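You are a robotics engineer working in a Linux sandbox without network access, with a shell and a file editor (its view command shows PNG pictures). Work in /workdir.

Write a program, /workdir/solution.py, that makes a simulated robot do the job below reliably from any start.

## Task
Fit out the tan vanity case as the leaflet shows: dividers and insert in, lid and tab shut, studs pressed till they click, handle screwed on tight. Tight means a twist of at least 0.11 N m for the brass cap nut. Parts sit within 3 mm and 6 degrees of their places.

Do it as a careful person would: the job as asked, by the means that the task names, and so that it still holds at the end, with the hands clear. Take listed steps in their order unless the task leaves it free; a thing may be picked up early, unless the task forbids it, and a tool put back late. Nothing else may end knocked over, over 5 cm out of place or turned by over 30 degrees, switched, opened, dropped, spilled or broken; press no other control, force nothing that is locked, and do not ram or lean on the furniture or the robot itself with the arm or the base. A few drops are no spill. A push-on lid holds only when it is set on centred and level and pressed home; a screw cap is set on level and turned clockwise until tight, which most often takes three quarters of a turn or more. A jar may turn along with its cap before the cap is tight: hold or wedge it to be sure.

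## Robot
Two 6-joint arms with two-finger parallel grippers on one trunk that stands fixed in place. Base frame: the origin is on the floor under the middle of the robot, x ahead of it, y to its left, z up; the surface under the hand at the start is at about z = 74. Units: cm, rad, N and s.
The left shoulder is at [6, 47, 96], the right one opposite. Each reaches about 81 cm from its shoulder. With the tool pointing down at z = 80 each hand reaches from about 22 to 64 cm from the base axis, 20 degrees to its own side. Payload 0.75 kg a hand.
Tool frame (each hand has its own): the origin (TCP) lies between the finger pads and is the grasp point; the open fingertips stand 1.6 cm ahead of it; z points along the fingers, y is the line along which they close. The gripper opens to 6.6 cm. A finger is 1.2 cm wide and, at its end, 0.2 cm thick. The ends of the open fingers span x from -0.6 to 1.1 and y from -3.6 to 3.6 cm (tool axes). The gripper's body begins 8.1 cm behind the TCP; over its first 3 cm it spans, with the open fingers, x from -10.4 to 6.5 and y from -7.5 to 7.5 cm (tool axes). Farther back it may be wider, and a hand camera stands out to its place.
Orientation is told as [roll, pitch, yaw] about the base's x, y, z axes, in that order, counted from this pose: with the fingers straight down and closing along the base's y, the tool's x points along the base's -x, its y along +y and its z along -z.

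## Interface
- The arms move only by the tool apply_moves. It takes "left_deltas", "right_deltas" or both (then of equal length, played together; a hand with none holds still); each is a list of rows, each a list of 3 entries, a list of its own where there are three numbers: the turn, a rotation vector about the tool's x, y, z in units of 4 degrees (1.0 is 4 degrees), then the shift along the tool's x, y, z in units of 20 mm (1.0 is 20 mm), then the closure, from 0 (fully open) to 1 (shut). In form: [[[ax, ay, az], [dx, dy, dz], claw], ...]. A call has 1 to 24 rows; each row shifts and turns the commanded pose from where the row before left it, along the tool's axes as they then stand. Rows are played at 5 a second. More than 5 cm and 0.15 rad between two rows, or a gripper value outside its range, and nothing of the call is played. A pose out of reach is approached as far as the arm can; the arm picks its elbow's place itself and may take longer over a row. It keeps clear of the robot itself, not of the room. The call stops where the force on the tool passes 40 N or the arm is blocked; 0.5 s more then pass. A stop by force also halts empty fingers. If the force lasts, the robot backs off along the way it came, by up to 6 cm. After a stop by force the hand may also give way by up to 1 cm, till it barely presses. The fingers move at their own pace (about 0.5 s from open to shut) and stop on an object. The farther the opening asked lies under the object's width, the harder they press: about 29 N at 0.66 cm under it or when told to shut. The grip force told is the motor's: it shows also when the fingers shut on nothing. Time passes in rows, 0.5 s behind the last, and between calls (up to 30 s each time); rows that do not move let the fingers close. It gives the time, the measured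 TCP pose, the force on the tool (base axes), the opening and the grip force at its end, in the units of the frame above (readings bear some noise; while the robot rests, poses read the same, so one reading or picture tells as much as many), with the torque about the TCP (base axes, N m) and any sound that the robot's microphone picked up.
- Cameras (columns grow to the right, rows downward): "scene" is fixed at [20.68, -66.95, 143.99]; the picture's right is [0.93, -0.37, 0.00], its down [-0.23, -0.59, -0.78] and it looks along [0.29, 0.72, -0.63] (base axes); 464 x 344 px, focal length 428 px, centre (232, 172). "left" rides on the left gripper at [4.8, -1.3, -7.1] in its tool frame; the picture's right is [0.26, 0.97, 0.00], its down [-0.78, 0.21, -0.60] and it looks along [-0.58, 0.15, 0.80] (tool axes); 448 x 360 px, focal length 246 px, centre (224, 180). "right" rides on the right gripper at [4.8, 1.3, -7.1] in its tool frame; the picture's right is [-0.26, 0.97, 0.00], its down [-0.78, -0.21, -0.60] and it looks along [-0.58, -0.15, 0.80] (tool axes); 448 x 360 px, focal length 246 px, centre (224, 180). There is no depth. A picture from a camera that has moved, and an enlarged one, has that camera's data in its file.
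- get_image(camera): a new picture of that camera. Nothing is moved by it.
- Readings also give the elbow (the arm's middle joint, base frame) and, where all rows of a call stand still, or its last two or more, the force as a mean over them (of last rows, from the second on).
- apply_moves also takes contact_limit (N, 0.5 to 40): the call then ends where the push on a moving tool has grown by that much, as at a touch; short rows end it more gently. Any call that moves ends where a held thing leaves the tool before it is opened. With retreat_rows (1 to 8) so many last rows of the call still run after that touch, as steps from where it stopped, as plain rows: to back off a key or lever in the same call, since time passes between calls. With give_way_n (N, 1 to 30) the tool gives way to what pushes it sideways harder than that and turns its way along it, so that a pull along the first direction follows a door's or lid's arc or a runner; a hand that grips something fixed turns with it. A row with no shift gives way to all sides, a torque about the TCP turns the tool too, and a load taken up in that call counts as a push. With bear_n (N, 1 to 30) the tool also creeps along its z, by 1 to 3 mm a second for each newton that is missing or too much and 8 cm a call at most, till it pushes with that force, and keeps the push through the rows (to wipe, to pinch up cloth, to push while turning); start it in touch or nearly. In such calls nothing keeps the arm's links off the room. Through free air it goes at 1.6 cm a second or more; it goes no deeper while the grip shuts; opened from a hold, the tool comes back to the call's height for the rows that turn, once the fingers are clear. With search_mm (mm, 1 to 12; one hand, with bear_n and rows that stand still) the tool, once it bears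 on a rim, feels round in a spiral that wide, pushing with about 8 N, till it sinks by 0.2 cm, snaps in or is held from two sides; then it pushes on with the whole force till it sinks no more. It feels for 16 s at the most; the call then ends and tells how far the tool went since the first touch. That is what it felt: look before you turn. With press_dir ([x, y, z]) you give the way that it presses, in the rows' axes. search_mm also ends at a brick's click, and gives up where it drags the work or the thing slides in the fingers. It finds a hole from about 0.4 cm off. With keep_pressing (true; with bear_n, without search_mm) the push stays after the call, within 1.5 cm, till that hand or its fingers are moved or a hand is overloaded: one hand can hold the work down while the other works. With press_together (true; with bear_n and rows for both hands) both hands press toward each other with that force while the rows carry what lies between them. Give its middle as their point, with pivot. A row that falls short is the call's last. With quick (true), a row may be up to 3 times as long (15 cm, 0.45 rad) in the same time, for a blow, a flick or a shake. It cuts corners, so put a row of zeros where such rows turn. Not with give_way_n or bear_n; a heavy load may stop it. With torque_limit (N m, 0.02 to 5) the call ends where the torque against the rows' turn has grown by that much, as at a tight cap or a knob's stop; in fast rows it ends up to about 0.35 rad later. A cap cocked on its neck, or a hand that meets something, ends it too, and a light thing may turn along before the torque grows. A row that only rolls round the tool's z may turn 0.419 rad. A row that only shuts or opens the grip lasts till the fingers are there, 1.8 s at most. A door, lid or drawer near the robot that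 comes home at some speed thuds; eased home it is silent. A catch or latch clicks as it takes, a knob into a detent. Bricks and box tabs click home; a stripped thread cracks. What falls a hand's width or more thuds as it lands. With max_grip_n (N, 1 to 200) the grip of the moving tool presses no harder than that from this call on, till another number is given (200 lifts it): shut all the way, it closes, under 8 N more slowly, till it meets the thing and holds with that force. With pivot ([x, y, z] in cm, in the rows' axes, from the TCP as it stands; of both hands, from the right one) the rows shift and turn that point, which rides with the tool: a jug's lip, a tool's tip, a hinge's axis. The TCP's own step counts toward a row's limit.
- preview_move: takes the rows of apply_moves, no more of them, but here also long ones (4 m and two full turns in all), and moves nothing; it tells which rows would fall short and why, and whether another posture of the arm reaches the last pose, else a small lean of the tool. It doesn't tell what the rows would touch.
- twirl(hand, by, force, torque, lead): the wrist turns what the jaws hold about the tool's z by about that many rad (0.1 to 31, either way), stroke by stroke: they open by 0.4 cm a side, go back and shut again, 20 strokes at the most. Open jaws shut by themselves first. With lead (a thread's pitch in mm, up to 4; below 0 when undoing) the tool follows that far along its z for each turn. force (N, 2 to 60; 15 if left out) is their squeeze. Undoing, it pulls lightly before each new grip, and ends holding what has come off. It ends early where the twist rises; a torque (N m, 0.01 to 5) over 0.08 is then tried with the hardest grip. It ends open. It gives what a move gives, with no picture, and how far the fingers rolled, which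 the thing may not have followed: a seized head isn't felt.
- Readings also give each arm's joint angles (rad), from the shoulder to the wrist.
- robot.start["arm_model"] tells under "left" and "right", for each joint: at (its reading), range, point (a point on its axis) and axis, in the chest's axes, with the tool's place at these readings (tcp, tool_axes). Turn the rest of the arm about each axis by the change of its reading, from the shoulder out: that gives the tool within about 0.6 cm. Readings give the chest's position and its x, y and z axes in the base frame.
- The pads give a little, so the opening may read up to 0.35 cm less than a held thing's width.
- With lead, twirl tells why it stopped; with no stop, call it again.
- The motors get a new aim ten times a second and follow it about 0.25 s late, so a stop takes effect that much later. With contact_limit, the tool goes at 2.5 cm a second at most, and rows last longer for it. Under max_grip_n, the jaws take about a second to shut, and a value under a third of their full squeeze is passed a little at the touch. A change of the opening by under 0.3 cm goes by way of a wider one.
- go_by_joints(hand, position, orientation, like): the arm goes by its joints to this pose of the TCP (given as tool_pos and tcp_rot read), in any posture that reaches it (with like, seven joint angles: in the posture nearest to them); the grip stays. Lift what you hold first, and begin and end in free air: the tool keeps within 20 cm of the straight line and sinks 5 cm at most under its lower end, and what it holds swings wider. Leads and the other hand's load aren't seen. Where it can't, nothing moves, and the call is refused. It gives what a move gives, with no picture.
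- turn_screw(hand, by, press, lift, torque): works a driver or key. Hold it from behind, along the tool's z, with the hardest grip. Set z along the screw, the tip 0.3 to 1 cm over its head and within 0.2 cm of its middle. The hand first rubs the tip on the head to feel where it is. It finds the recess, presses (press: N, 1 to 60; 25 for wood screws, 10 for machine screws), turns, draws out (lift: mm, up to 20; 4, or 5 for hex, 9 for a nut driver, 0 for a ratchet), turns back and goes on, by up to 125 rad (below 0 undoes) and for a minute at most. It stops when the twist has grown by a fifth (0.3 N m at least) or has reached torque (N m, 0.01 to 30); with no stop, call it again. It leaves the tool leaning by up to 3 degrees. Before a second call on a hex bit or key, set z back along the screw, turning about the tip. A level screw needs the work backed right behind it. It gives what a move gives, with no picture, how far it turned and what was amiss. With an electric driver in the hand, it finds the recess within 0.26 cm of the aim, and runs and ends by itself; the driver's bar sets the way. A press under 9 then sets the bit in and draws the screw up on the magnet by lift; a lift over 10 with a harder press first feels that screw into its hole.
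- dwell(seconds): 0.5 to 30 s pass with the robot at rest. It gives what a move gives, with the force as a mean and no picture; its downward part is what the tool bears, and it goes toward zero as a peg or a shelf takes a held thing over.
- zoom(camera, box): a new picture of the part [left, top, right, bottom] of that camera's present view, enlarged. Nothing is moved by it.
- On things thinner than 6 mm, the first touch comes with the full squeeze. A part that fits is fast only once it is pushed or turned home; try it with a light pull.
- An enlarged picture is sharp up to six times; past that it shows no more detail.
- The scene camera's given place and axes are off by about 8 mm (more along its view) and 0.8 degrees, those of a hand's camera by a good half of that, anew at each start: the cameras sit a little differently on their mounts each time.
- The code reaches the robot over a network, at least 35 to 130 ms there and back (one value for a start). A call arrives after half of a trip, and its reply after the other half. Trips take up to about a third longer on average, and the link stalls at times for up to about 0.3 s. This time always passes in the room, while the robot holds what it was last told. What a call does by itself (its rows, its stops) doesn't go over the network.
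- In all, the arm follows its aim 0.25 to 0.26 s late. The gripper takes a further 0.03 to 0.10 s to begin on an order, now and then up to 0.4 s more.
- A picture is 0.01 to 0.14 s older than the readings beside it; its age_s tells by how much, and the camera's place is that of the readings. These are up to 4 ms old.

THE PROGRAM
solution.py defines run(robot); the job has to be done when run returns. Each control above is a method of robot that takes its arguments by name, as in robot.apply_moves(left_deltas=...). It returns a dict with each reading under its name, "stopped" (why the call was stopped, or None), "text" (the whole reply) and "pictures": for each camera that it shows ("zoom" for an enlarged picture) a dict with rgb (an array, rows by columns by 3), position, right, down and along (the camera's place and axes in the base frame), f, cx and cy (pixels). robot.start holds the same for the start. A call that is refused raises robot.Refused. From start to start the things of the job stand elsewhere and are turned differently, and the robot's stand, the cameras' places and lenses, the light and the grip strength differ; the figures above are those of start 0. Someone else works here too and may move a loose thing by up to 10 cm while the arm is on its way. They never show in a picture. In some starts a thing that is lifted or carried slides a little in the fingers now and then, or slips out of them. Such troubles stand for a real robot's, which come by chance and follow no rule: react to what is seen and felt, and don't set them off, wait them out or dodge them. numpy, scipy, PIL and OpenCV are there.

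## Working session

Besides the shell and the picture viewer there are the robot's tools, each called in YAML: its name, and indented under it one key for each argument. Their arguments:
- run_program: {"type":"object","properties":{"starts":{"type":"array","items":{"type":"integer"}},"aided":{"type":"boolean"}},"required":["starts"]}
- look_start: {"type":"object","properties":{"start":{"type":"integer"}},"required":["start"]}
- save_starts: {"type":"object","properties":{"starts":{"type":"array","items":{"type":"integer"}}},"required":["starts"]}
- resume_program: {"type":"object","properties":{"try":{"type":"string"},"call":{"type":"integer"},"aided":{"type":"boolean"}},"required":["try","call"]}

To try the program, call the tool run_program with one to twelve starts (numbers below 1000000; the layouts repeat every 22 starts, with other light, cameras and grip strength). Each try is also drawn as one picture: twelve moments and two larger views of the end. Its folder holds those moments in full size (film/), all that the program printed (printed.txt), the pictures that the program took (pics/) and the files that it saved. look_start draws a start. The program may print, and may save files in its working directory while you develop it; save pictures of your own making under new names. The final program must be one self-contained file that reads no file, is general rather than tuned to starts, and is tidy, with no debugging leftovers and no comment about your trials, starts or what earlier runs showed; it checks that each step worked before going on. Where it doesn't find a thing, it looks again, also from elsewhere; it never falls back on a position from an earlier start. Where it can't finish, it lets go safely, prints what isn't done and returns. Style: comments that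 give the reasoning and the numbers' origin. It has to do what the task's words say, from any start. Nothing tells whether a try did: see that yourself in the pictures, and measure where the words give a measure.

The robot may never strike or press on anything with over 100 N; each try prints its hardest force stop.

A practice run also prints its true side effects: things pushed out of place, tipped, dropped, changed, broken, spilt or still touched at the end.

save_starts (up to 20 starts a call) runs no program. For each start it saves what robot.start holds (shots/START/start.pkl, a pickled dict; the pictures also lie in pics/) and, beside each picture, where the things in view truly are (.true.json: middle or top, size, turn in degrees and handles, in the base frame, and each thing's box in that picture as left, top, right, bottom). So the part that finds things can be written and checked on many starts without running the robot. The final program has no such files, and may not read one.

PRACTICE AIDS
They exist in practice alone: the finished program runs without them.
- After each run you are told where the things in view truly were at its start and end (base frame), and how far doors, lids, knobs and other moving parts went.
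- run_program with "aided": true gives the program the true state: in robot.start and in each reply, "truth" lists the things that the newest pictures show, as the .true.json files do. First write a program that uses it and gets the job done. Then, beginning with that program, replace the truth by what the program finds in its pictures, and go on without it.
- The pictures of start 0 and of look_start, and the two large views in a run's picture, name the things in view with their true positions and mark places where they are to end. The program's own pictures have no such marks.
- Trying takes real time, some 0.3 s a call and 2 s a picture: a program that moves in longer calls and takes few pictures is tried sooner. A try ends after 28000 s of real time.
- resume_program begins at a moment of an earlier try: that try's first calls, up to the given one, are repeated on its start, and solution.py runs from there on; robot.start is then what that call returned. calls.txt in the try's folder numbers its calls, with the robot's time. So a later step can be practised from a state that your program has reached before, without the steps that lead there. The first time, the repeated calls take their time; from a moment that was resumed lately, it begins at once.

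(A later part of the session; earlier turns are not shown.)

```bash
cd /workdir; cat src/70_hands*
```

```text
# ---------------------------------------------------------------- taking hold and setting down

def pinches(places, headings, tilts, depth):
    """Fingertip poses in a part's frame that pinch it at places, with their tilts (degrees) about the line
    along which the fingers close. The tips go depth beyond the place; less when tilted, as a corner dips."""
    rows = list(itertools.product(places, headings, tilts))
    poses = [pose(rz(heading * DEG) @ ry(tilt * DEG) @ DOWN, place)
             @ shift(z=depth - 0.25 * abs(np.sin(tilt * DEG)) * (not 50 < abs(tilt) < 110))
             for place, heading, tilt in rows]
    return np.array(poses)


def askew(G, place, angles):
    """Grips turned about the x axis through a place, by each of the angles (degrees)."""
    return np.vstack([pose(rx(angle * DEG), place) @ shift(*np.negative(place)) @ G for angle in angles])


ALL_ROUND = range(0, 360, 30)
SLANTS = (0, -10, 10, -20, 20, -30, 30, -40, 40)
ANY_SLANT = SLANTS + tuple(s * tilt for s in (-1, 1) for tilt in (45, 55, 65, 90, 115, 130, 140, 150, 170))
# For each part: its width between the fingers and the ways to pinch it. Dividers are held a little off
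# their middle: the long one has its notch there, and the short one then shows its end to the camera.
GRIPS = {
    LONG: (0.4, pinches([(x, 0, 3.3) for x in (-1.2, 1.2)], (0, 180), SLANTS, 0.5)),
    SHORT: (0.4, np.vstack([pinches([(-s, 0, 3.3)], [90 - 90 * s], SLANTS, 0.5) for s in (-1, 1)])),
    INSERT: (1.32, pinches([(0, y, 1.9) for y in (0, -1.3, 1.3)], (90, 270), SLANTS + (-50, 50), 0.6)),
    # The handle's strap can also be pinched from the side or from below, where it is far off or fallen over.
    HANDLE: (1.52, np.vstack([pinches([(0, 0, 2.65)], (0, 180), SLANTS, 0.55),
                              askew(pinches([(0, 0, 2.7)], (0, 180), (0, -20, 20), 0.75), (0, 0, 2.7),
                                    np.outer((20, 35, 45, 55, 90), (1, -1)).ravel()),
                              pinches([(0, 0, 2.65)], (0, 180), (160, 180, 200), 0.15)])),
    STUD: (1.38, pinches([(0, 0, 1.1)], ALL_ROUND, ANY_SLANT, 0.25)),
    COLLAR: (2.8, pinches([(0, 0, 0.42)], ALL_ROUND, SLANTS + (-48, 48), 0.25)),
    # A nut that is to be spun must sit on the last joint's axis, which misses the fingertips' middle.
    NUT: (1.76, np.vstack([pinches([(0, 0, 0.7)], ALL_ROUND, [0], 0.35) @ shift(0.28),
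                           pinches([(0, 0, 0.7)], ALL_ROUND, ANY_SLANT[1:], 0.45)])),
}
# Trials for a held part: how far it has sunk and swung, the spreads of both, and a handicap.
HOLD_TRIALS = [(0, 0, 0.08, 0.02, 0), (0, 0, 0.15, 0.02, 0.025), (0, 0, 0.4, 0.03, 0.07), (0, 0, 0.4, 0.2, 0.1),
               (0.7, 0, 0.4, 0.1, 0.09), (0.2, -0.6, 0.3, 0.2, 0.13), (0.2, 0.6, 0.3, 0.2, 0.13)]
# The leans at which a tipped part may be let go, and their costs. The others right themselves from a good
# lean; a stud on its pin does not. Beyond 114 degrees a stud rolls onto its head.
LEANS = {STUD: {0: 0, 90: 9, 105: 10, 165: 45}, NUT: {0: 0, 12: 0.5, 22: 1.5, 90: 9}, COLLAR: {0: 0, 20: 1},
         HANDLE: {0: 0, 35: 1, -35: 1, 135: 30, -135: 30}, INSERT: {0: 0, 25: 1, -25: 1}}
HOVER = 3.5                           # how far the fingertips stand back before they close in, and after


def likenesses(kind):
    """The turns that leave a part as it is."""
    return pose(rz(np.array(ALL_ROUND if kind in BRASSES else [0, 180]) * DEG))


def resting(kind, lean):
    """The pose of a part that touches the ground under it, tipped by so many degrees. Under a handle that hangs
    by its strap, there must be room for a finger."""
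    R = (ry if kind in BRASSES else rx)(lean * DEG)
    return pose(R, ((kind is HANDLE and abs(lean) > 90) - (kind.corners @ R[2]).min()) * UP)


def from_above(T, kind):
    """Whether the fingers point well down. On a small part, both tips must also be at about the same height."""
    return (T[..., 2, 2] < -0.52) & ((abs(T[..., 2, 1]) < 0.3) | (kind not in BRASSES))


def drawn_back(T):
    """Where the fingertips go after letting go at T. A finger that lay under the part must get well clear of it."""
    return T @ pose(p=-(HOVER + 4 * abs(T[..., 2, 1:2])) * UP)


def turned_to(T, way):
    """The pose of a round part, turned about its axis till its y points as nearly as can be a given way."""
    x, y, _ = way @ T[:3, :3]
    return T @ pose(rz(np.arctan2(-x, y)))


class Handler(Watcher):
    """Picks parts up, carries them and sets them down."""

    def visit(self, arm, T, opening, things, rise):
        """The effort of having the fingertips at each pose T, of coming in along the fingers and of rising."""
        cost = self.bench.effort(arm, T, opening, things)
        for aside in (T @ shift(z=-HOVER), shift(z=rise) @ T):
            able = np.isfinite(cost)
            cost[able] += self.bench.effort(arm, aside[able], opening, things) / 2 if able.any() else 0
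        return cost

    def grips(self, arm, part, things):
        """The ways to take hold of a part as it lies, the best first: costs, poses in its frame, and openings."""
        kind = kind_of(part)
        # A collar is the same either way up. So is a divider but for its notch, and it can't fall right over.
        if kind in (COLLAR, LONG, SHORT) and part.T[2, 2] < -0.3 * (kind is not COLLAR):
            part.T = part.T @ pose(rx(np.pi), 2 * kind.middle)
        if kind in BRASSES and 0.2 < tilt_of(part.T) < 2.9:
            part.T = turned_to(part.T, np.cross(UP, part.T[:3, 2]))
        width, G = GRIPS[kind]
        if kind in (STUD, NUT) and abs(part.T[2, 2]) < 0.4:           # on its side, it can also be pinched askew
            G = askew(G, kind.pieces[0].middle, (0, 25, -25, 48, -48))
        G = G[from_above(part.T @ G, kind)]
        rise = 3.0 if kind in STOOD else 2.0
        wide, narrow = [self.visit(arm, part.T @ G, width + room, things, rise) for room in (1.8, 0.7)]
        cost = np.minimum(wide, narrow + 0.7) + (tilt_of(part.T @ G @ pose(DOWN)) / 0.6) ** 2 + 6 * abs(G[:, 2, 1])
        for T in self.failed_grips:
            cost += 8 * (norm(gap_between(T, part.T @ G) * [1, 1, 1, 3, 3, 3]) < 2) if len(G) else 0
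        best = np.argsort(cost)[:np.isfinite(cost).sum()]
        return cost[best], G[best], width + np.where(wide < narrow + 0.7, 1.8, 0.7)[best]

    def plan(self, arm, part, targets, extra=0.0, things=None, most_tilt=np.pi):
        """The easiest way for an arm to bring a part to one of the target poses, each with an extra
        cost: its cost, the grip, the opening and the target."""
        cost, G, openings = self.grips(arm, part, self.bench.others(part))
        # A round part may arrive spun any way. Counted from the side that the hand comes from, many grips are alike.
        spins = pose(rz(-np.arctan2(G[:, 1, 2], G[:, 0, 2] + 1e-6) * (part.shape in BRASSES)))
        keep = np.unique((spins @ G).round(3) + 0.0, return_index=True, axis=0)[1]
        keep = keep[tilt_of(G[keep] @ pose(DOWN)) < most_tilt]
        if not len(keep) or not len(targets):
            return np.inf, None, None, None
        T = targets @ (spins @ G)[keep, None]
        rough = cost[keep, None] + np.where(from_above(T, part.shape), (tilt_of(T @ pose(DOWN)) / 0.4) ** 2, np.inf) + extra
        pairs = np.unravel_index(np.argsort(rough + strain(arm.solve(T)), axis=None)[:400], rough.shape)
        total = rough[pairs] + self.visit(arm, T[pairs], GRIPS[kind_of(part)][0] + 0.8,
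                                          self.bench.others(part) + (things or []), 2.5)
        total += 8 * np.isinf(strain(arm.solve(drawn_back(T[pairs]))))
        grip, target = keep[pairs[0][total.argmin()]], pairs[1][total.argmin()]
        return total.min(), G[grip], openings[grip], targets[target] @ spins[grip]

    def pick(self, arm, part, G, opening, width):
        """Take hold of a part. The last picture shows whether it is still where it was."""
        self.use(arm).opening = min(opening + 2.5, WIDEST)
        self.bench.go(arm, part.T @ G @ shift(z=-HOVER))
        before, view = part.T, snap(arm, (part.T @ G)[:3, 3], 5 * part.shape.radius + 2)
        quality = fit(part, [view], self.bench.things, [0.15, 0.15, 0.05, 0.01, 0.01, 0.01], 0.4)
        note("hover", round(quality, 2), gap_between(before, part.T) * [10, 10, 10, 57, 57, 57], part)
        if quality < max(0.25, part.quality / 2) or norm((part.T - before)[:3, 3]) > 0.45:
            if part is not self.case:
                self.missed[kind_of(part)] = part.middle
            raise Setback("the %s is not where it was" % NAMES[kind_of(part)])
        arm.grip(opening)
        arm.glide(part.T @ G @ shift(z=-0.5), 0.8)
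        arm.settle(part.T @ G, 0.07, 5)
        gap = arm.grip(0)
        note("grip", gap)
        skew = abs(G[2, 1])           # the pads give by up to 0.35 cm, and a part pinched askew may turn
        if not max(width - 0.4 - 1.1 * skew, 0.12) < gap < width + 0.2 + 0.6 * skew:
            self.failed_grips.append(part.T @ G)
            raise Setback("the fingers shut to %.2f cm, not on the %s" % (gap, NAMES[kind_of(part)]))
        if part.shape in STOOD.values():
            self.bench.things.append(Thing(SEAT, part.T))
        # The closing fingers centre the part and square it to their faces.
        x, _, z, _, pitch, _ = gap_between(np.eye(4), inv(arm.tip()) @ part.T @ G)
        arm.load, arm.hold, part.shape = part, pose(ry(pitch), [x, 0, z]) @ inv(G), kind_of(part)

    def lift(self, arm, part, G, opening):
        self.pick(arm, part, G, opening, GRIPS[kind_of(part)][0])
        arm.glide(shift(z=3.0 if part.shape in STOOD else 2.0) @ arm.tip())

    def check_hold(self, arm, view):
        """Measure how the part sits in the fingers. It can slide along their faces and turn between them.
        The farther a trial strays from what was believed, the better it must fit the picture."""
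        part, tip = arm.load, view.camera @ inv(arm.mount) @ arm.fingers
        start = turned_to(tip @ arm.hold, tip[:3, 1]) if part.shape in BRASSES else tip @ arm.hold
        across, results = abs(tip[:3, 1] @ start[:3, :3]) > 0.7, [(0.2, start)]
        for sunk, swung, slide, swing, handicap in HOLD_TRIALS:
            part.T = tip @ pose(ry(swung), sunk * UP) @ inv(tip) @ start
            spread = np.r_[np.where(across, 0.04, slide), np.where(across, swing, 0.012)]
            if part.shape is INSERT:  # its roll looks the same all along, so the picture can't tell a shift that way
                spread[1] = 0.03
            quality = fit(part, [view], self.bench.things, spread, 0.25 + slide)
            if part.shape in BRASSES:                   # a dome fits well at any lean that hides the rest of the part
                quality -= min(0.6 * tilt_of(inv(start) @ part.T), 0.12)
            results.append((quality - handicap, part.T))
        _, part.T = max(results, key=lambda result: result[0])
        note("hold", np.array([r[0] for r in results[1:]]), gap_between(inv(tip) @ start, inv(tip) @ part.T)[[0, 2, 4]] * [10, 10, 57], part)
        arm.hold = inv(tip) @ part.T

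    def let_go(self, arm):
        """Open a little and draw back along the fingers. A finger that lies under the part lets it down by steps."""
        if arm.load:
            arm.load.T, arm.load = arm.tip() @ arm.hold, None
        arm.press(0, 2)               # so that a push that is left doesn't make the hand jump
        under = abs(arm.tip()[2, 1])
        for opening in np.linspace(arm.gap, arm.gap + 1 + 3 * under, 2 + int(5 * under))[1:]:
            arm.grip(min(opening, WIDEST))
        way = between(drawn_back(arm.tip()), arm.tip())
        arm.glide(way[np.isfinite(strain(arm.solve(way))).argmax()], 0.7)

    def free_places(self, part, things):
        """Poses in which a part can be left on the bare table for the left hand, and their costs."""
        places = np.mgrid[20:60:2.0, -14:52:2.0, TABLE:TABLE + 1].reshape(3, -1).T
        kind = kind_of(part)
        T = pose(rz(np.arange(0, 1 if kind in BRASSES else 180, 30) * DEG), places[:, None]).reshape(-1, 4, 4)
        cost = 2 * strain(self.left.solve(pose(DOWN, T[:, :3, 3] + UP))) + 0.03 * norm(T[:, :3, 3] - part.middle)
        skin = moved(T, kind.skin)
        room = np.min([self.bench.bareness(skin)] + [thing.distance(skin + up * UP, 6.0) + up / 6 for up in (0, 12)
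                                                     for thing in self.bench.others(part) + things], (0, 2))
        cost += np.where(room > 1, 0.15 * (6 - np.minimum(room, 6)) ** 2, np.inf)
        return T, cost

    def relay(self, part, things=()):
        """Move a loose part to where the left hand can take it well, clear also of the further things. The hand
        can lean by 45 degrees either way, so a part on its side is stood up, and one on its head is laid down.
        Where there is no room for that, it is only moved."""
        kind, things = kind_of(part), list(things)
        places, costs = self.free_places(part, things)
        leans = LEANS[kind] if kind in LEANS and tilt_of(part.T) > 0.3 else {0: 0}
        # Besides the best places some poorer ones are tried, for a hand that must come in aslant.
        plans, ranks = [], np.unique(np.geomspace(1, len(places) / 5, 40).astype(int)) - 1
        for arm in self.arms:
            reach = np.maximum(norm((places[:, :3, 3] - arm.shoulder)[:, :2]) - 53, 0)
            best = np.argsort(costs + (reach / 5) ** 2)[ranks]
            targets, extras = [], []
            for lean, price in leans.items():
                T = (places[best, None] @ likenesses(kind)).reshape(-1, 4, 4)
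                targets.append(T @ resting(kind, lean))
                extras.append(np.repeat(costs[best], len(T) // len(best)) + price)
                if lean > 45 and kind in BRASSES:       # there must be room for the slanting grip that comes next
                    rest, G = resting(kind, 90 * round(lean / 90)), GRIPS[kind][1]
                    G = G[from_above(rest @ G, kind) & (abs(tilt_of(rest) - tilt_of(G @ pose(DOWN)) - 45 * DEG) < 0.1)]
                    extras[-1] += self.visit(self.left, T[:, None] @ rest @ G[:4], 3.0,
                                             self.bench.others(part) + things, 2.0).min(1)
            plans.append((arm, *self.plan(arm, part, np.vstack(targets), np.concatenate(extras), things)))
        arm, cost, G, opening, target = min(plans, key=lambda plan: plan[1])
        if np.isinf(cost):
            raise Setback("neither hand can take the %s" % NAMES[kind])
        note("relay", arm.name, cost, target[:3, 3], tilt_of(target) / DEG, tilt_of(G @ pose(DOWN)) / DEG)
        self.lift(arm, part, G, opening)
        self.set_down(arm, target)
        part.troubles = 0

    def set_down(self, arm, target):
        self.bench.go(arm, shift(z=2.5) @ target @ inv(arm.hold))
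        self.check_hold(arm, snap(arm, arm.tip()[:3, 3], 5 * arm.load.shape.radius))
        if arm.load.shape in BRASSES:
            target = turned_to(target, (arm.tip() @ arm.hold)[:3, 1])
        T = target @ inv(arm.hold)
        arm.glide(shift(z=0.5) @ T)
        arm.dip(T, 0.1)
        self.let_go(arm)

    def put_aside(self, arm):
        """Stand what a hand holds on the bare table."""
        places, costs = self.free_places(arm.load, [])
        best = np.argsort(costs)[:30]
        T = places[best, None] @ likenesses(arm.load.shape)
        cost = self.visit(arm, T @ inv(arm.hold), arm.gap + 1, self.bench.others(arm.load), 2.5) + costs[best, None]
        self.set_down(arm, T.reshape(-1, 4, 4)[cost.argmin()])

    def fetch(self, kind, seats, most_tilt=np.pi):
        """Get a part into the left hand, held so that it can be brought to one of the poses in the case."""
        for patience in (5, 9, 16, 30):                 # an awkward grip is put up with if relaying didn't help
            part = self.locate(kind)
            cost, G, opening, _ = self.plan(self.left, part, self.case.T @ seats, most_tilt=most_tilt)
            note("fetch", cost, G is not None and tilt_of(G @ pose(DOWN)) / DEG)
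            patience += 12 * (kind not in BRASSES) + 30 * (kind in STOOD)                # dividers can't stand alone
            if cost < patience and abs(G[2, 1]) < 0.1:
                return self.lift(self.left, part, G, opening)
            self.relay(part)
        raise Setback("the %s can't be taken as it must be held" % NAMES[kind])
```

```bash
cd /workdir; cat src/80_job*
```

```text
# ---------------------------------------------------------------- the job

FLOOR, RIBS = 0.5, 4.7                # heights in the case: of its floor, and of the tops of the grooves' ribs
SEATS = {LONG: FLOOR, SHORT: FLOOR, INSERT: FLOOR + 4.4, STUD: LID_TOP - 0.6, COLLAR: LID_TOP,
         HANDLE: LID_TOP + 0.7, NUT: LID_TOP + 1.1}
# Dividers are let go once their grooves guide them, before the hand meets the lid or the other divider.
RELEASES = {LONG: RIBS - 0.9, SHORT: FLOOR + 0.9, INSERT: SEATS[INSERT]}
# A pin or post finds its hole from about 1 mm off. After two misses the next tries are made that far aside.
PROBES = [(0, 0), (0, 0)] + [(0.11 * np.cos(a), 0.11 * np.sin(a)) for a in np.array([0, 180, 90, 270]) * DEG]
THREAD, PITCH = 12 * np.pi, 0.1 / (2 * np.pi)       # a nut reaches its seat after six turns of 1 mm
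# Twists in N m. A nut that runs free reads 0.02, and readings scatter by as much again, so TIGHT makes sure of the
# 0.11 asked for. FIRM is aimed at; not far beyond it the fingers slip.
TIGHT, FIRM = 0.15, 0.2


class Job(CaseHandler):
    """The leaflet's steps."""

    def look_down(self):
        """Views past the held part, by which its hold is measured."""
        arm = self.left
        views = [snap(arm)]
        if arm.load.shape in BRASSES:
            views.append(snap(arm, moved(arm.tip(), [(0.5, 0, 0.5)])[0], 7))
        self.check_hold(arm, views[-1])
        return views

    def hover(self, seats, height, aside=0.0):
        """Bring the held part over the easiest of its seats in the case. With the hand standing aside,
        the camera sees past the part. Measures part and case, and returns that seat."""
        arm, part = self.left, self.left.load
        for _ in range(2):
            low = self.case.T @ seats @ inv(arm.hold)
            high = shift(z=height) @ low @ shift(-aside)
            cost = sum(self.bench.effort(arm, T, arm.gap + 1, self.bench.others(part)) for T in (low, high))
            cost += 0.2 * np.nan_to_num(abs(arm.solve(high) - arm.q).max(1))
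            if np.isinf(cost.min()):
                self.put_aside(arm)
                raise Setback("the %s can't be brought to its place as it was held" % NAMES[part.shape])
            self.bench.go(arm, high[cost.argmin()])
            seat, views = seats[cost.argmin()], self.look_down()
            # The insert fills the whole picture; for it, the last look at the case must do.
            if part.shape is INSERT or self.case_shows(views, [0.15, 0.15, 0.04, 0.002, 0.002, 0.008], 0.4):
                return turned_to(seat, (inv(self.case.T) @ part.T)[:3, 1]) if part.shape in BRASSES else seat
            self.find_case()
        raise Setback("the case doesn't show where it should")

    def held_height(self):
        """How high in the case the held part's underside is."""
        return (inv(self.case.T) @ self.left.tip() @ self.left.hold)[2, 3]

    def work_down(self, stops, wiggle=0.0, most_lag=0.4):
        """Lead the held part through poses in the case, swaying by wiggle so that it slips off an edge.
        Each mm that it lags behind costs 1.5 N, so that is checked every four rows. Tells whether it arrived."""
        arm = self.left
        stops = [arm.tip() @ arm.hold] + [self.case.T @ stop for stop in stops]
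        T = np.vstack([between(a, b, 0.06 if wiggle else 0.25)[1:] for a, b in zip(stops, stops[1:])])
        phase = np.arange(len(T) - 1)
        T[:-1] = T[:-1] @ pose(rz(wiggle / 12 * np.sin(0.8 * phase)),
                               wiggle * np.c_[np.cos(1.3 * phase) / 2, np.sin(1.3 * phase), 0 * phase])
        path = arm.solve(T @ inv(arm.hold))
        if np.isnan(path).any():
            raise Setback("out of the left arm's reach")
        for piece in np.array_split(path, -(-len(path) // 4)):
            arm.play(arm.aims_along(piece, 0.3, fine=True))
            lag = (arm.tip() - arm.tip(piece[-1]))[2, 3]
            if lag > 0.55:
                arm.press(0, 2)
                break
        note("worked", lag, gap_between(stops[-1], arm.tip() @ arm.hold) * [10, 10, 10, 57, 57, 57], arm.reply["left_force"])
        return lag < most_lag

    def ease_down(self, stop, most_lag=0.4):
        """Lower the held part to a pose in the case. Where it catches, lift it free and come again, swaying."""
        if self.work_down([stop], 0, most_lag):
            return True
        self.left.glide(shift(z=0.4) @ self.left.tip())
        return self.work_down([stop], 0.25, most_lag)

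    def offset(self, part, seat):
        """Look how a part sits: how far its middle is from where it belongs, and how far it is turned."""
        views = self.bench.inspect(self.use(self.left), part, 2, 24 if part.shape.radius > 2 else 14)
        if not self.case_shows(views):
            relative = inv(self.case.T) @ part.T
            self.find_case()
            part.T = self.case.T @ relative
            views = self.bench.inspect(self.left, part, 2, 20)
        trials = [Thing(part.shape, T) for T in between(self.case.T @ seat, part.T, 0.8)]
        # Of the insert only the roll stands out from the lining, and that hardly tells whether one end is up.
        # But lying on the dividers, it can't have one end up without standing proud in the middle.
        seesaw = 0.004 if part.shape is INSERT else 0.04
        for trial in trials:
            trial.quality = fit(trial, views, self.bench.others(part), [0.15, 0.15, 0.4, 0.04, seesaw, 0.02], 0.5)
        best = max(trials, key=lambda trial: trial.quality + 0.05 * (trial is trials[0]))
        part.T, part.quality = best.T, best.quality
        error = inv(self.case.T @ seat) @ part.T
        way = moved(error, [part.shape.middle])[0] - part.shape.middle
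        note("sits", np.array([t.quality for t in trials]), way * 10, tilt_of(error) / DEG, part)
        if part.quality < 0.27:       # under SEEN, as seated brass mirrors the leather round it
            self.bench.things.remove(part)
            self.missed[part.shape], self.placed = self.case.middle, None
            raise Setback("the %s is not in its place" % NAMES[part.shape])
        return way, tilt_of(error)

    def push_home(self, place, force):
        """Press with shut fingertips on a place in the case."""
        arm = self.left
        ways = pose(rx(np.array([0, 8, 15]) * DEG), place)[:, None, None] @ PLUMB
        T = self.easiest(shift(z=0.5) @ ways.reshape(-1, 1, 4, 4), 0, self.bench.others(*self.loose(*NAMES)) + [self.case])[0]
        arm.opening = 0
        self.bench.go(arm, T @ shift(z=-HOVER - max(RIM - place[2], 0)))
        arm.glide(T, 0.8)
        arm.settle(T, 0.06)
        arm.glide(shift(z=-0.8) @ T, 0.3)
        arm.press(force)
        note("pushed", moved(inv(self.case.T), [arm.tip()[:3, 3]]) - place)
        arm.glide(T @ shift(z=-HOVER - max(RIM - place[2], 0)), 1.0)

    def place(self, seat):
        """Note that the held part is at its seat, and no longer goes with the hand."""
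        arm = self.left
        self.placed, arm.load.T, arm.load = (arm.load, seat), arm.tip() @ arm.hold, None

    def accept(self, force=0):
        """Make sure that the part just placed sits right. One that stands proud is pressed home, and so is a stud
        that has not been heard to snap in, or has popped out again."""
        part, seat = self.placed
        for attempt in range(4):
            way, lean = self.offset(part, seat)
            fast = part.shape is not STUD or self.left.heard.rfind("snap") > self.left.heard.rfind("pop") or attempt == 3
            if norm(way * [1, 1, 1.4]) < 0.28 and lean < 5 * DEG and fast:      # the task allows 3 mm and 6 degrees
                self.fitted[part], self.placed = seat, None
                return self.put_case(self.case.T)
            if not force or attempt == 3 or norm(way[:2]) > 0.35 or lean > 12 * DEG:
                self.placed = None
                raise Setback("the %s doesn't sit in its place" % NAMES[part.shape])
            top = [1.0 * (part.shape is LONG), 0, part.shape.corners[:, 2].max()]
            self.push_home(moved(inv(self.case.T) @ part.T, [top])[0], force + 3 * attempt)

    def lower_inside(self, kind):
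        """Lower a divider or the insert into the case. It has only a millimetre or two to spare, so it goes in
        askew: one end dips in well clear of the wall and is laid against it, and then the other end can't catch."""
        arm = self.left
        # Holding the long divider, the hand's rail would meet the open lid, so it leans away from it.
        lowest = pose(rx(4 * DEG * (kind is LONG)), RELEASES[kind] * UP)
        seats = lowest @ pose(rz(np.pi / 2 * (kind is SHORT))) @ likenesses(kind)
        if not arm.load:
            self.fetch(kind, seats, 45 * DEG)
        low = self.hover(seats, RIM + 1.8 - RELEASES[kind])
        seat = shift(z=RIM - RELEASES[kind]) @ low
        side = np.array([1.0, 1.0 * (kind is INSERT), 0])             # the end or corner that leads, in the part
        side *= np.sign((seat[:3, :3] @ side)[1] - 1e-6) * -1         # toward the front: the hand tips from the lid
        tipped = seat @ pose(turn(0.5 * np.cross(UP, side / kind.corners.max(0))))
        dip = 0.5 * abs(side).sum()
        side[1] *= 1.4                # across the case, the insert's place in the fingers is known less well
        start = self.case.T @ shift(z=dip + 0.4) @ tipped @ shift(*-0.25 * side) @ inv(arm.hold)
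        arm.glide(start)
        arm.settle(start, 0.08)
        entry = [shift(z=dip - 0.6) @ tipped @ shift(*aside * side) for aside in (-0.25, 0.2)]
        going = self.work_down(entry + [shift(z=-0.7) @ seat @ shift(*0.16 * side), shift(z=-1.3) @ seat])
        self.look_down()
        # The hand steadies itself just over the ribs, where a divider must find its grooves. If one end catches
        # there, the divider turns in the fingers at about 2 N, so even a small lag counts.
        for height, most_lag in [(RIBS + 0.4, 0.4), (RIBS - 0.6, 0.22)] * (kind in STOOD) + [(RELEASES[kind], 0.4)]:
            stop = shift(z=height - RIM) @ seat
            going = going and self.ease_down(stop, most_lag)
            if going and height > RIBS:
                arm.settle(self.case.T @ stop @ inv(arm.hold), 0.08, 3)
        self.look_down()
        underside = moved(inv(self.case.T) @ arm.load.T, kind.corners[kind.corners[:, 2] < 0.01])
        if underside[:, 2].max() > (RIM - 0.7 if kind is INSERT else RIBS - 0.5):
            arm.glide(shift(z=RIM + 2.5 - self.held_height()) @ arm.tip())
            raise Setback("the %s caught on the way in" % NAMES[kind])
        self.place(shift(z=SEATS[kind]) @ inv(lowest) @ low)
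        self.let_go(arm)

    def fit_inside(self, kind, again):
        if not self.placed:
            if again:
                if self.left.load and kind is INSERT:   # it blocks the camera's view
                    self.put_aside(self.left)
                self.find_case()
                if not self.left.load:
                    self.bring_case(12)
            self.lower_inside(kind)
        self.accept(8)

    def mate(self, at, entry, sure):
        """Start the held part on a post or in a hole, whose mouth it meets at the height entry. It has
        found it if it sinks by sure. Sliding about would drag the case along, so the hand pecks.
        Returns the part's seat."""
        arm, kind = self.left, self.left.load.shape
        for probe in PROBES:
            seat = self.hover(shift(*at, entry) @ likenesses(kind), 1.5, 1.2 * (kind is not HANDLE))
            if kind is STUD and inv(arm.hold)[2, 3] < sure + 0.15:     # the fingertips would meet the lid first
                break
            T = shift(*probe) @ self.case.T @ seat @ inv(arm.hold)
            arm.play(arm.aims_along(arm.line(shift(z=0.5) @ T, shift(z=1.2) @ T), 0.5, fine=True))
            arm.heard = ""
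            arm.dip(T, sure + 0.47)
            note("peck", self.held_height() - entry, gap_between(T, arm.tip()) * [10, 10, 10, 57, 57, 57], arm.reply["left_force"])
            if "snap" in arm.heard or self.held_height() < entry - sure:
                return pose(seat[:3, :3], (*at, SEATS[kind]))
            arm.glide(shift(z=1.5) @ T)
        self.put_aside(arm)           # to be taken afresh
        raise Setback("the %s did not find its place" % NAMES[kind])

    def fit_stud(self, at, again):
        arm = self.left
        if not self.placed:
            if not arm.load:
                self.fetch(STUD, shift(*at, LID_TOP) @ likenesses(STUD), 50 * DEG)
            seat = self.mate(at, LID_TOP, 0.28)
            for force in (8, 15):
                if "snap" not in arm.heard:
                    arm.press(force)
                    note("press", force, self.held_height() - SEATS[STUD], arm.reply["left_force"])
            self.place(seat)
            self.let_go(arm)
        self.accept(18)

    def fit_on_posts(self, kind, at, again):
        """Slip a collar over a post, or the handle over both."""
        if not self.placed:
            if not self.left.load:
                self.fetch(kind, shift(*at, SEATS[kind] + 0.5) @ likenesses(kind))
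            seat = self.mate(at, POST_TOP, 0.3)
            self.ease_down(shift(z=0.1) @ seat)
            self.place(seat)
            self.let_go(self.left)
        self.accept()

    def nut_grip(self, axis, heading):
        """Where the fingertips hold a nut on its post: near its foot, and with the last joint's axis through it."""
        height = SEATS[NUT] + 0.5 + PITCH * max(THREAD - self.wound, 0)
        return pose(rz(heading) @ DOWN, moved(self.case.T, [(*axis, height)])[0]) @ shift(0.3)

    def regrip_nut(self, axis, q6):
        """Open, turn the last joint back to q6 and take the nut again."""
        arm = self.left
        arm.press(0, 1)
        arm.grip(2.6)
        arm.spin(q6 - arm.q[5], 0.41)
        arm.settle(self.nut_grip(axis, yaw_of(arm.tip() @ pose(DOWN))), 0.07, 4)
        if not 1.48 < arm.grip(0) < 1.95:
            raise Setback("the fingers missed the cap nut")

    def tighten(self):
        """Turn the nut on in small steps till it resists firmly, and tell the greatest mean of three readings of
        its twist. The case would turn along at about 0.17 N m, so the hand bears down on it."""
        arm, twists = self.left, [0, 0]
        arm.press(8)
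        while len(twists) < 10 and np.mean(twists[-3:]) < FIRM:
            arm.spin(-0.07, 0.08)
            twists.append(arm.reply["left_torque"] @ -arm.command[:3, 2])
        note("twists", 8, np.array(twists[2:]), arm.gap, arm.reply["left_force"])
        return np.convolve(twists, np.ones(3) / 3).max()

    def screw_down(self, at):
        """Run the held nut down its post, stroke by stroke, and tighten it. Lowering the last joint's angle turns
        it clockwise."""
        arm, twists = self.left, []
        for _ in range(22):
            if self.wound < THREAD - 0.4:
                before = arm.q[5]
                arm.spin(-np.clip(THREAD + 0.1 - self.wound, 0.1, max(before + 2.75, 0.1)), 0.4, torque_limit=0.08)
                self.wound += before - arm.q[5]
                note("stroke", self.wound, arm.gap, arm.reply["left_torque"], moved(inv(self.case.T), [arm.tip()[:3, 3]]))
            elif (felt := self.tighten()) < TIGHT / 2:
                self.wound -= 1       # it still runs free, so it has not followed all the turns
            else:
                twists.append(felt)
                if felt > FIRM or len(twists) > 2 and max(twists) > TIGHT:
                    return
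                if len(twists) > 3:
                    break
            self.regrip_nut(at, 2.75 if self.wound < THREAD - 0.4 else max(arm.q[5], -1.5))
        raise Setback("the cap nut did not get tight")

    def fit_nut(self, at, again):
        arm = self.left
        if self.placed:
            way, lean = self.offset(*self.placed)
            if norm(way[:2]) > 0.3 or lean > 10 * DEG:
                self.placed = None
                raise Setback("the cap nut is not on its post")
            T = self.easiest(inv(self.case.T) @ self.nut_grip(at, np.arange(6.0))[:, None], 2.6, [self.case])[0]
            arm.opening = 2.6
            self.bench.go(arm, T @ shift(z=-HOVER))
            arm.glide(T)
            self.regrip_nut(at, 2.75)
        else:
            if not arm.load:
                self.fetch(NUT, shift(*at, POST_TOP) @ likenesses(NUT), 1 * DEG)
            self.place(self.mate(at, POST_TOP, 0.15))
            self.wound = 0
        try:
            self.screw_down(at)
        finally:
            self.let_go(arm)
        self.accept()

    def recover(self):
        """After a setback, free any hand that holds nothing, or nothing that it can go on with."""
        for arm in self.arms:
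            part = arm.load
            if part is self.case:
                self.release_case()
            elif part and arm.gap < GRIPS[part.shape][0] - (0.28 if part.shape in STOOD else 0.5):
                self.bench.things.remove(part)
                self.missed[part.shape], arm.load = arm.tip()[:3, 3], None
            elif not part and self.bench.distance(arm.tip()[None, :3, 3], self.bench.things) < 1.5:
                self.let_go(arm)

    def empty_hands(self):
        """Leave whatever a hand holds on the table, and take both hands clear."""
        self.recover()
        for arm in self.arms:
            if arm.load:
                self.put_aside(arm)
        for arm in self.arms:
            self.use(arm)

    def steps(self):
        yield "the survey", lambda again: self.survey()
        yield "standing the case within reach", lambda again: self.bring_case(4 if again else 1)
        for kind in (LONG, SHORT, INSERT):
            yield "the " + NAMES[kind], partial(self.fit_inside, kind)
        yield "the lid", self.shut_lid
        yield "the tab", self.shut_tab
        for number, at in enumerate(HOLES, 1):
            yield "stud %d" % number, partial(self.fit_stud, at)
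        for number, at in enumerate(POSTS, 1):
            yield "collar %d" % number, partial(self.fit_on_posts, COLLAR, at)
        yield "the handle", partial(self.fit_on_posts, HANDLE, (0, 0))
        for number, at in enumerate(POSTS, 1):
            yield "cap nut %d" % number, partial(self.fit_nut, at)

    def attempt(self, name, step, tries=5):
        for number in range(tries):
            try:
                if number:
                    self.recover()
                step(again=number > 0)
                return True
            except Setback as setback:
                print("%s: %s" % (name, setback))
        return False


def run(robot):
    job = Job(robot)
    steps = list(job.steps())
    while steps and job.attempt(*steps[0]):
        del steps[0]
    job.attempt("clearing the hands", lambda again: job.empty_hands())
    print("Not done: " + ", ".join(name for name, _ in steps) if steps else "The case is fitted out.")
```

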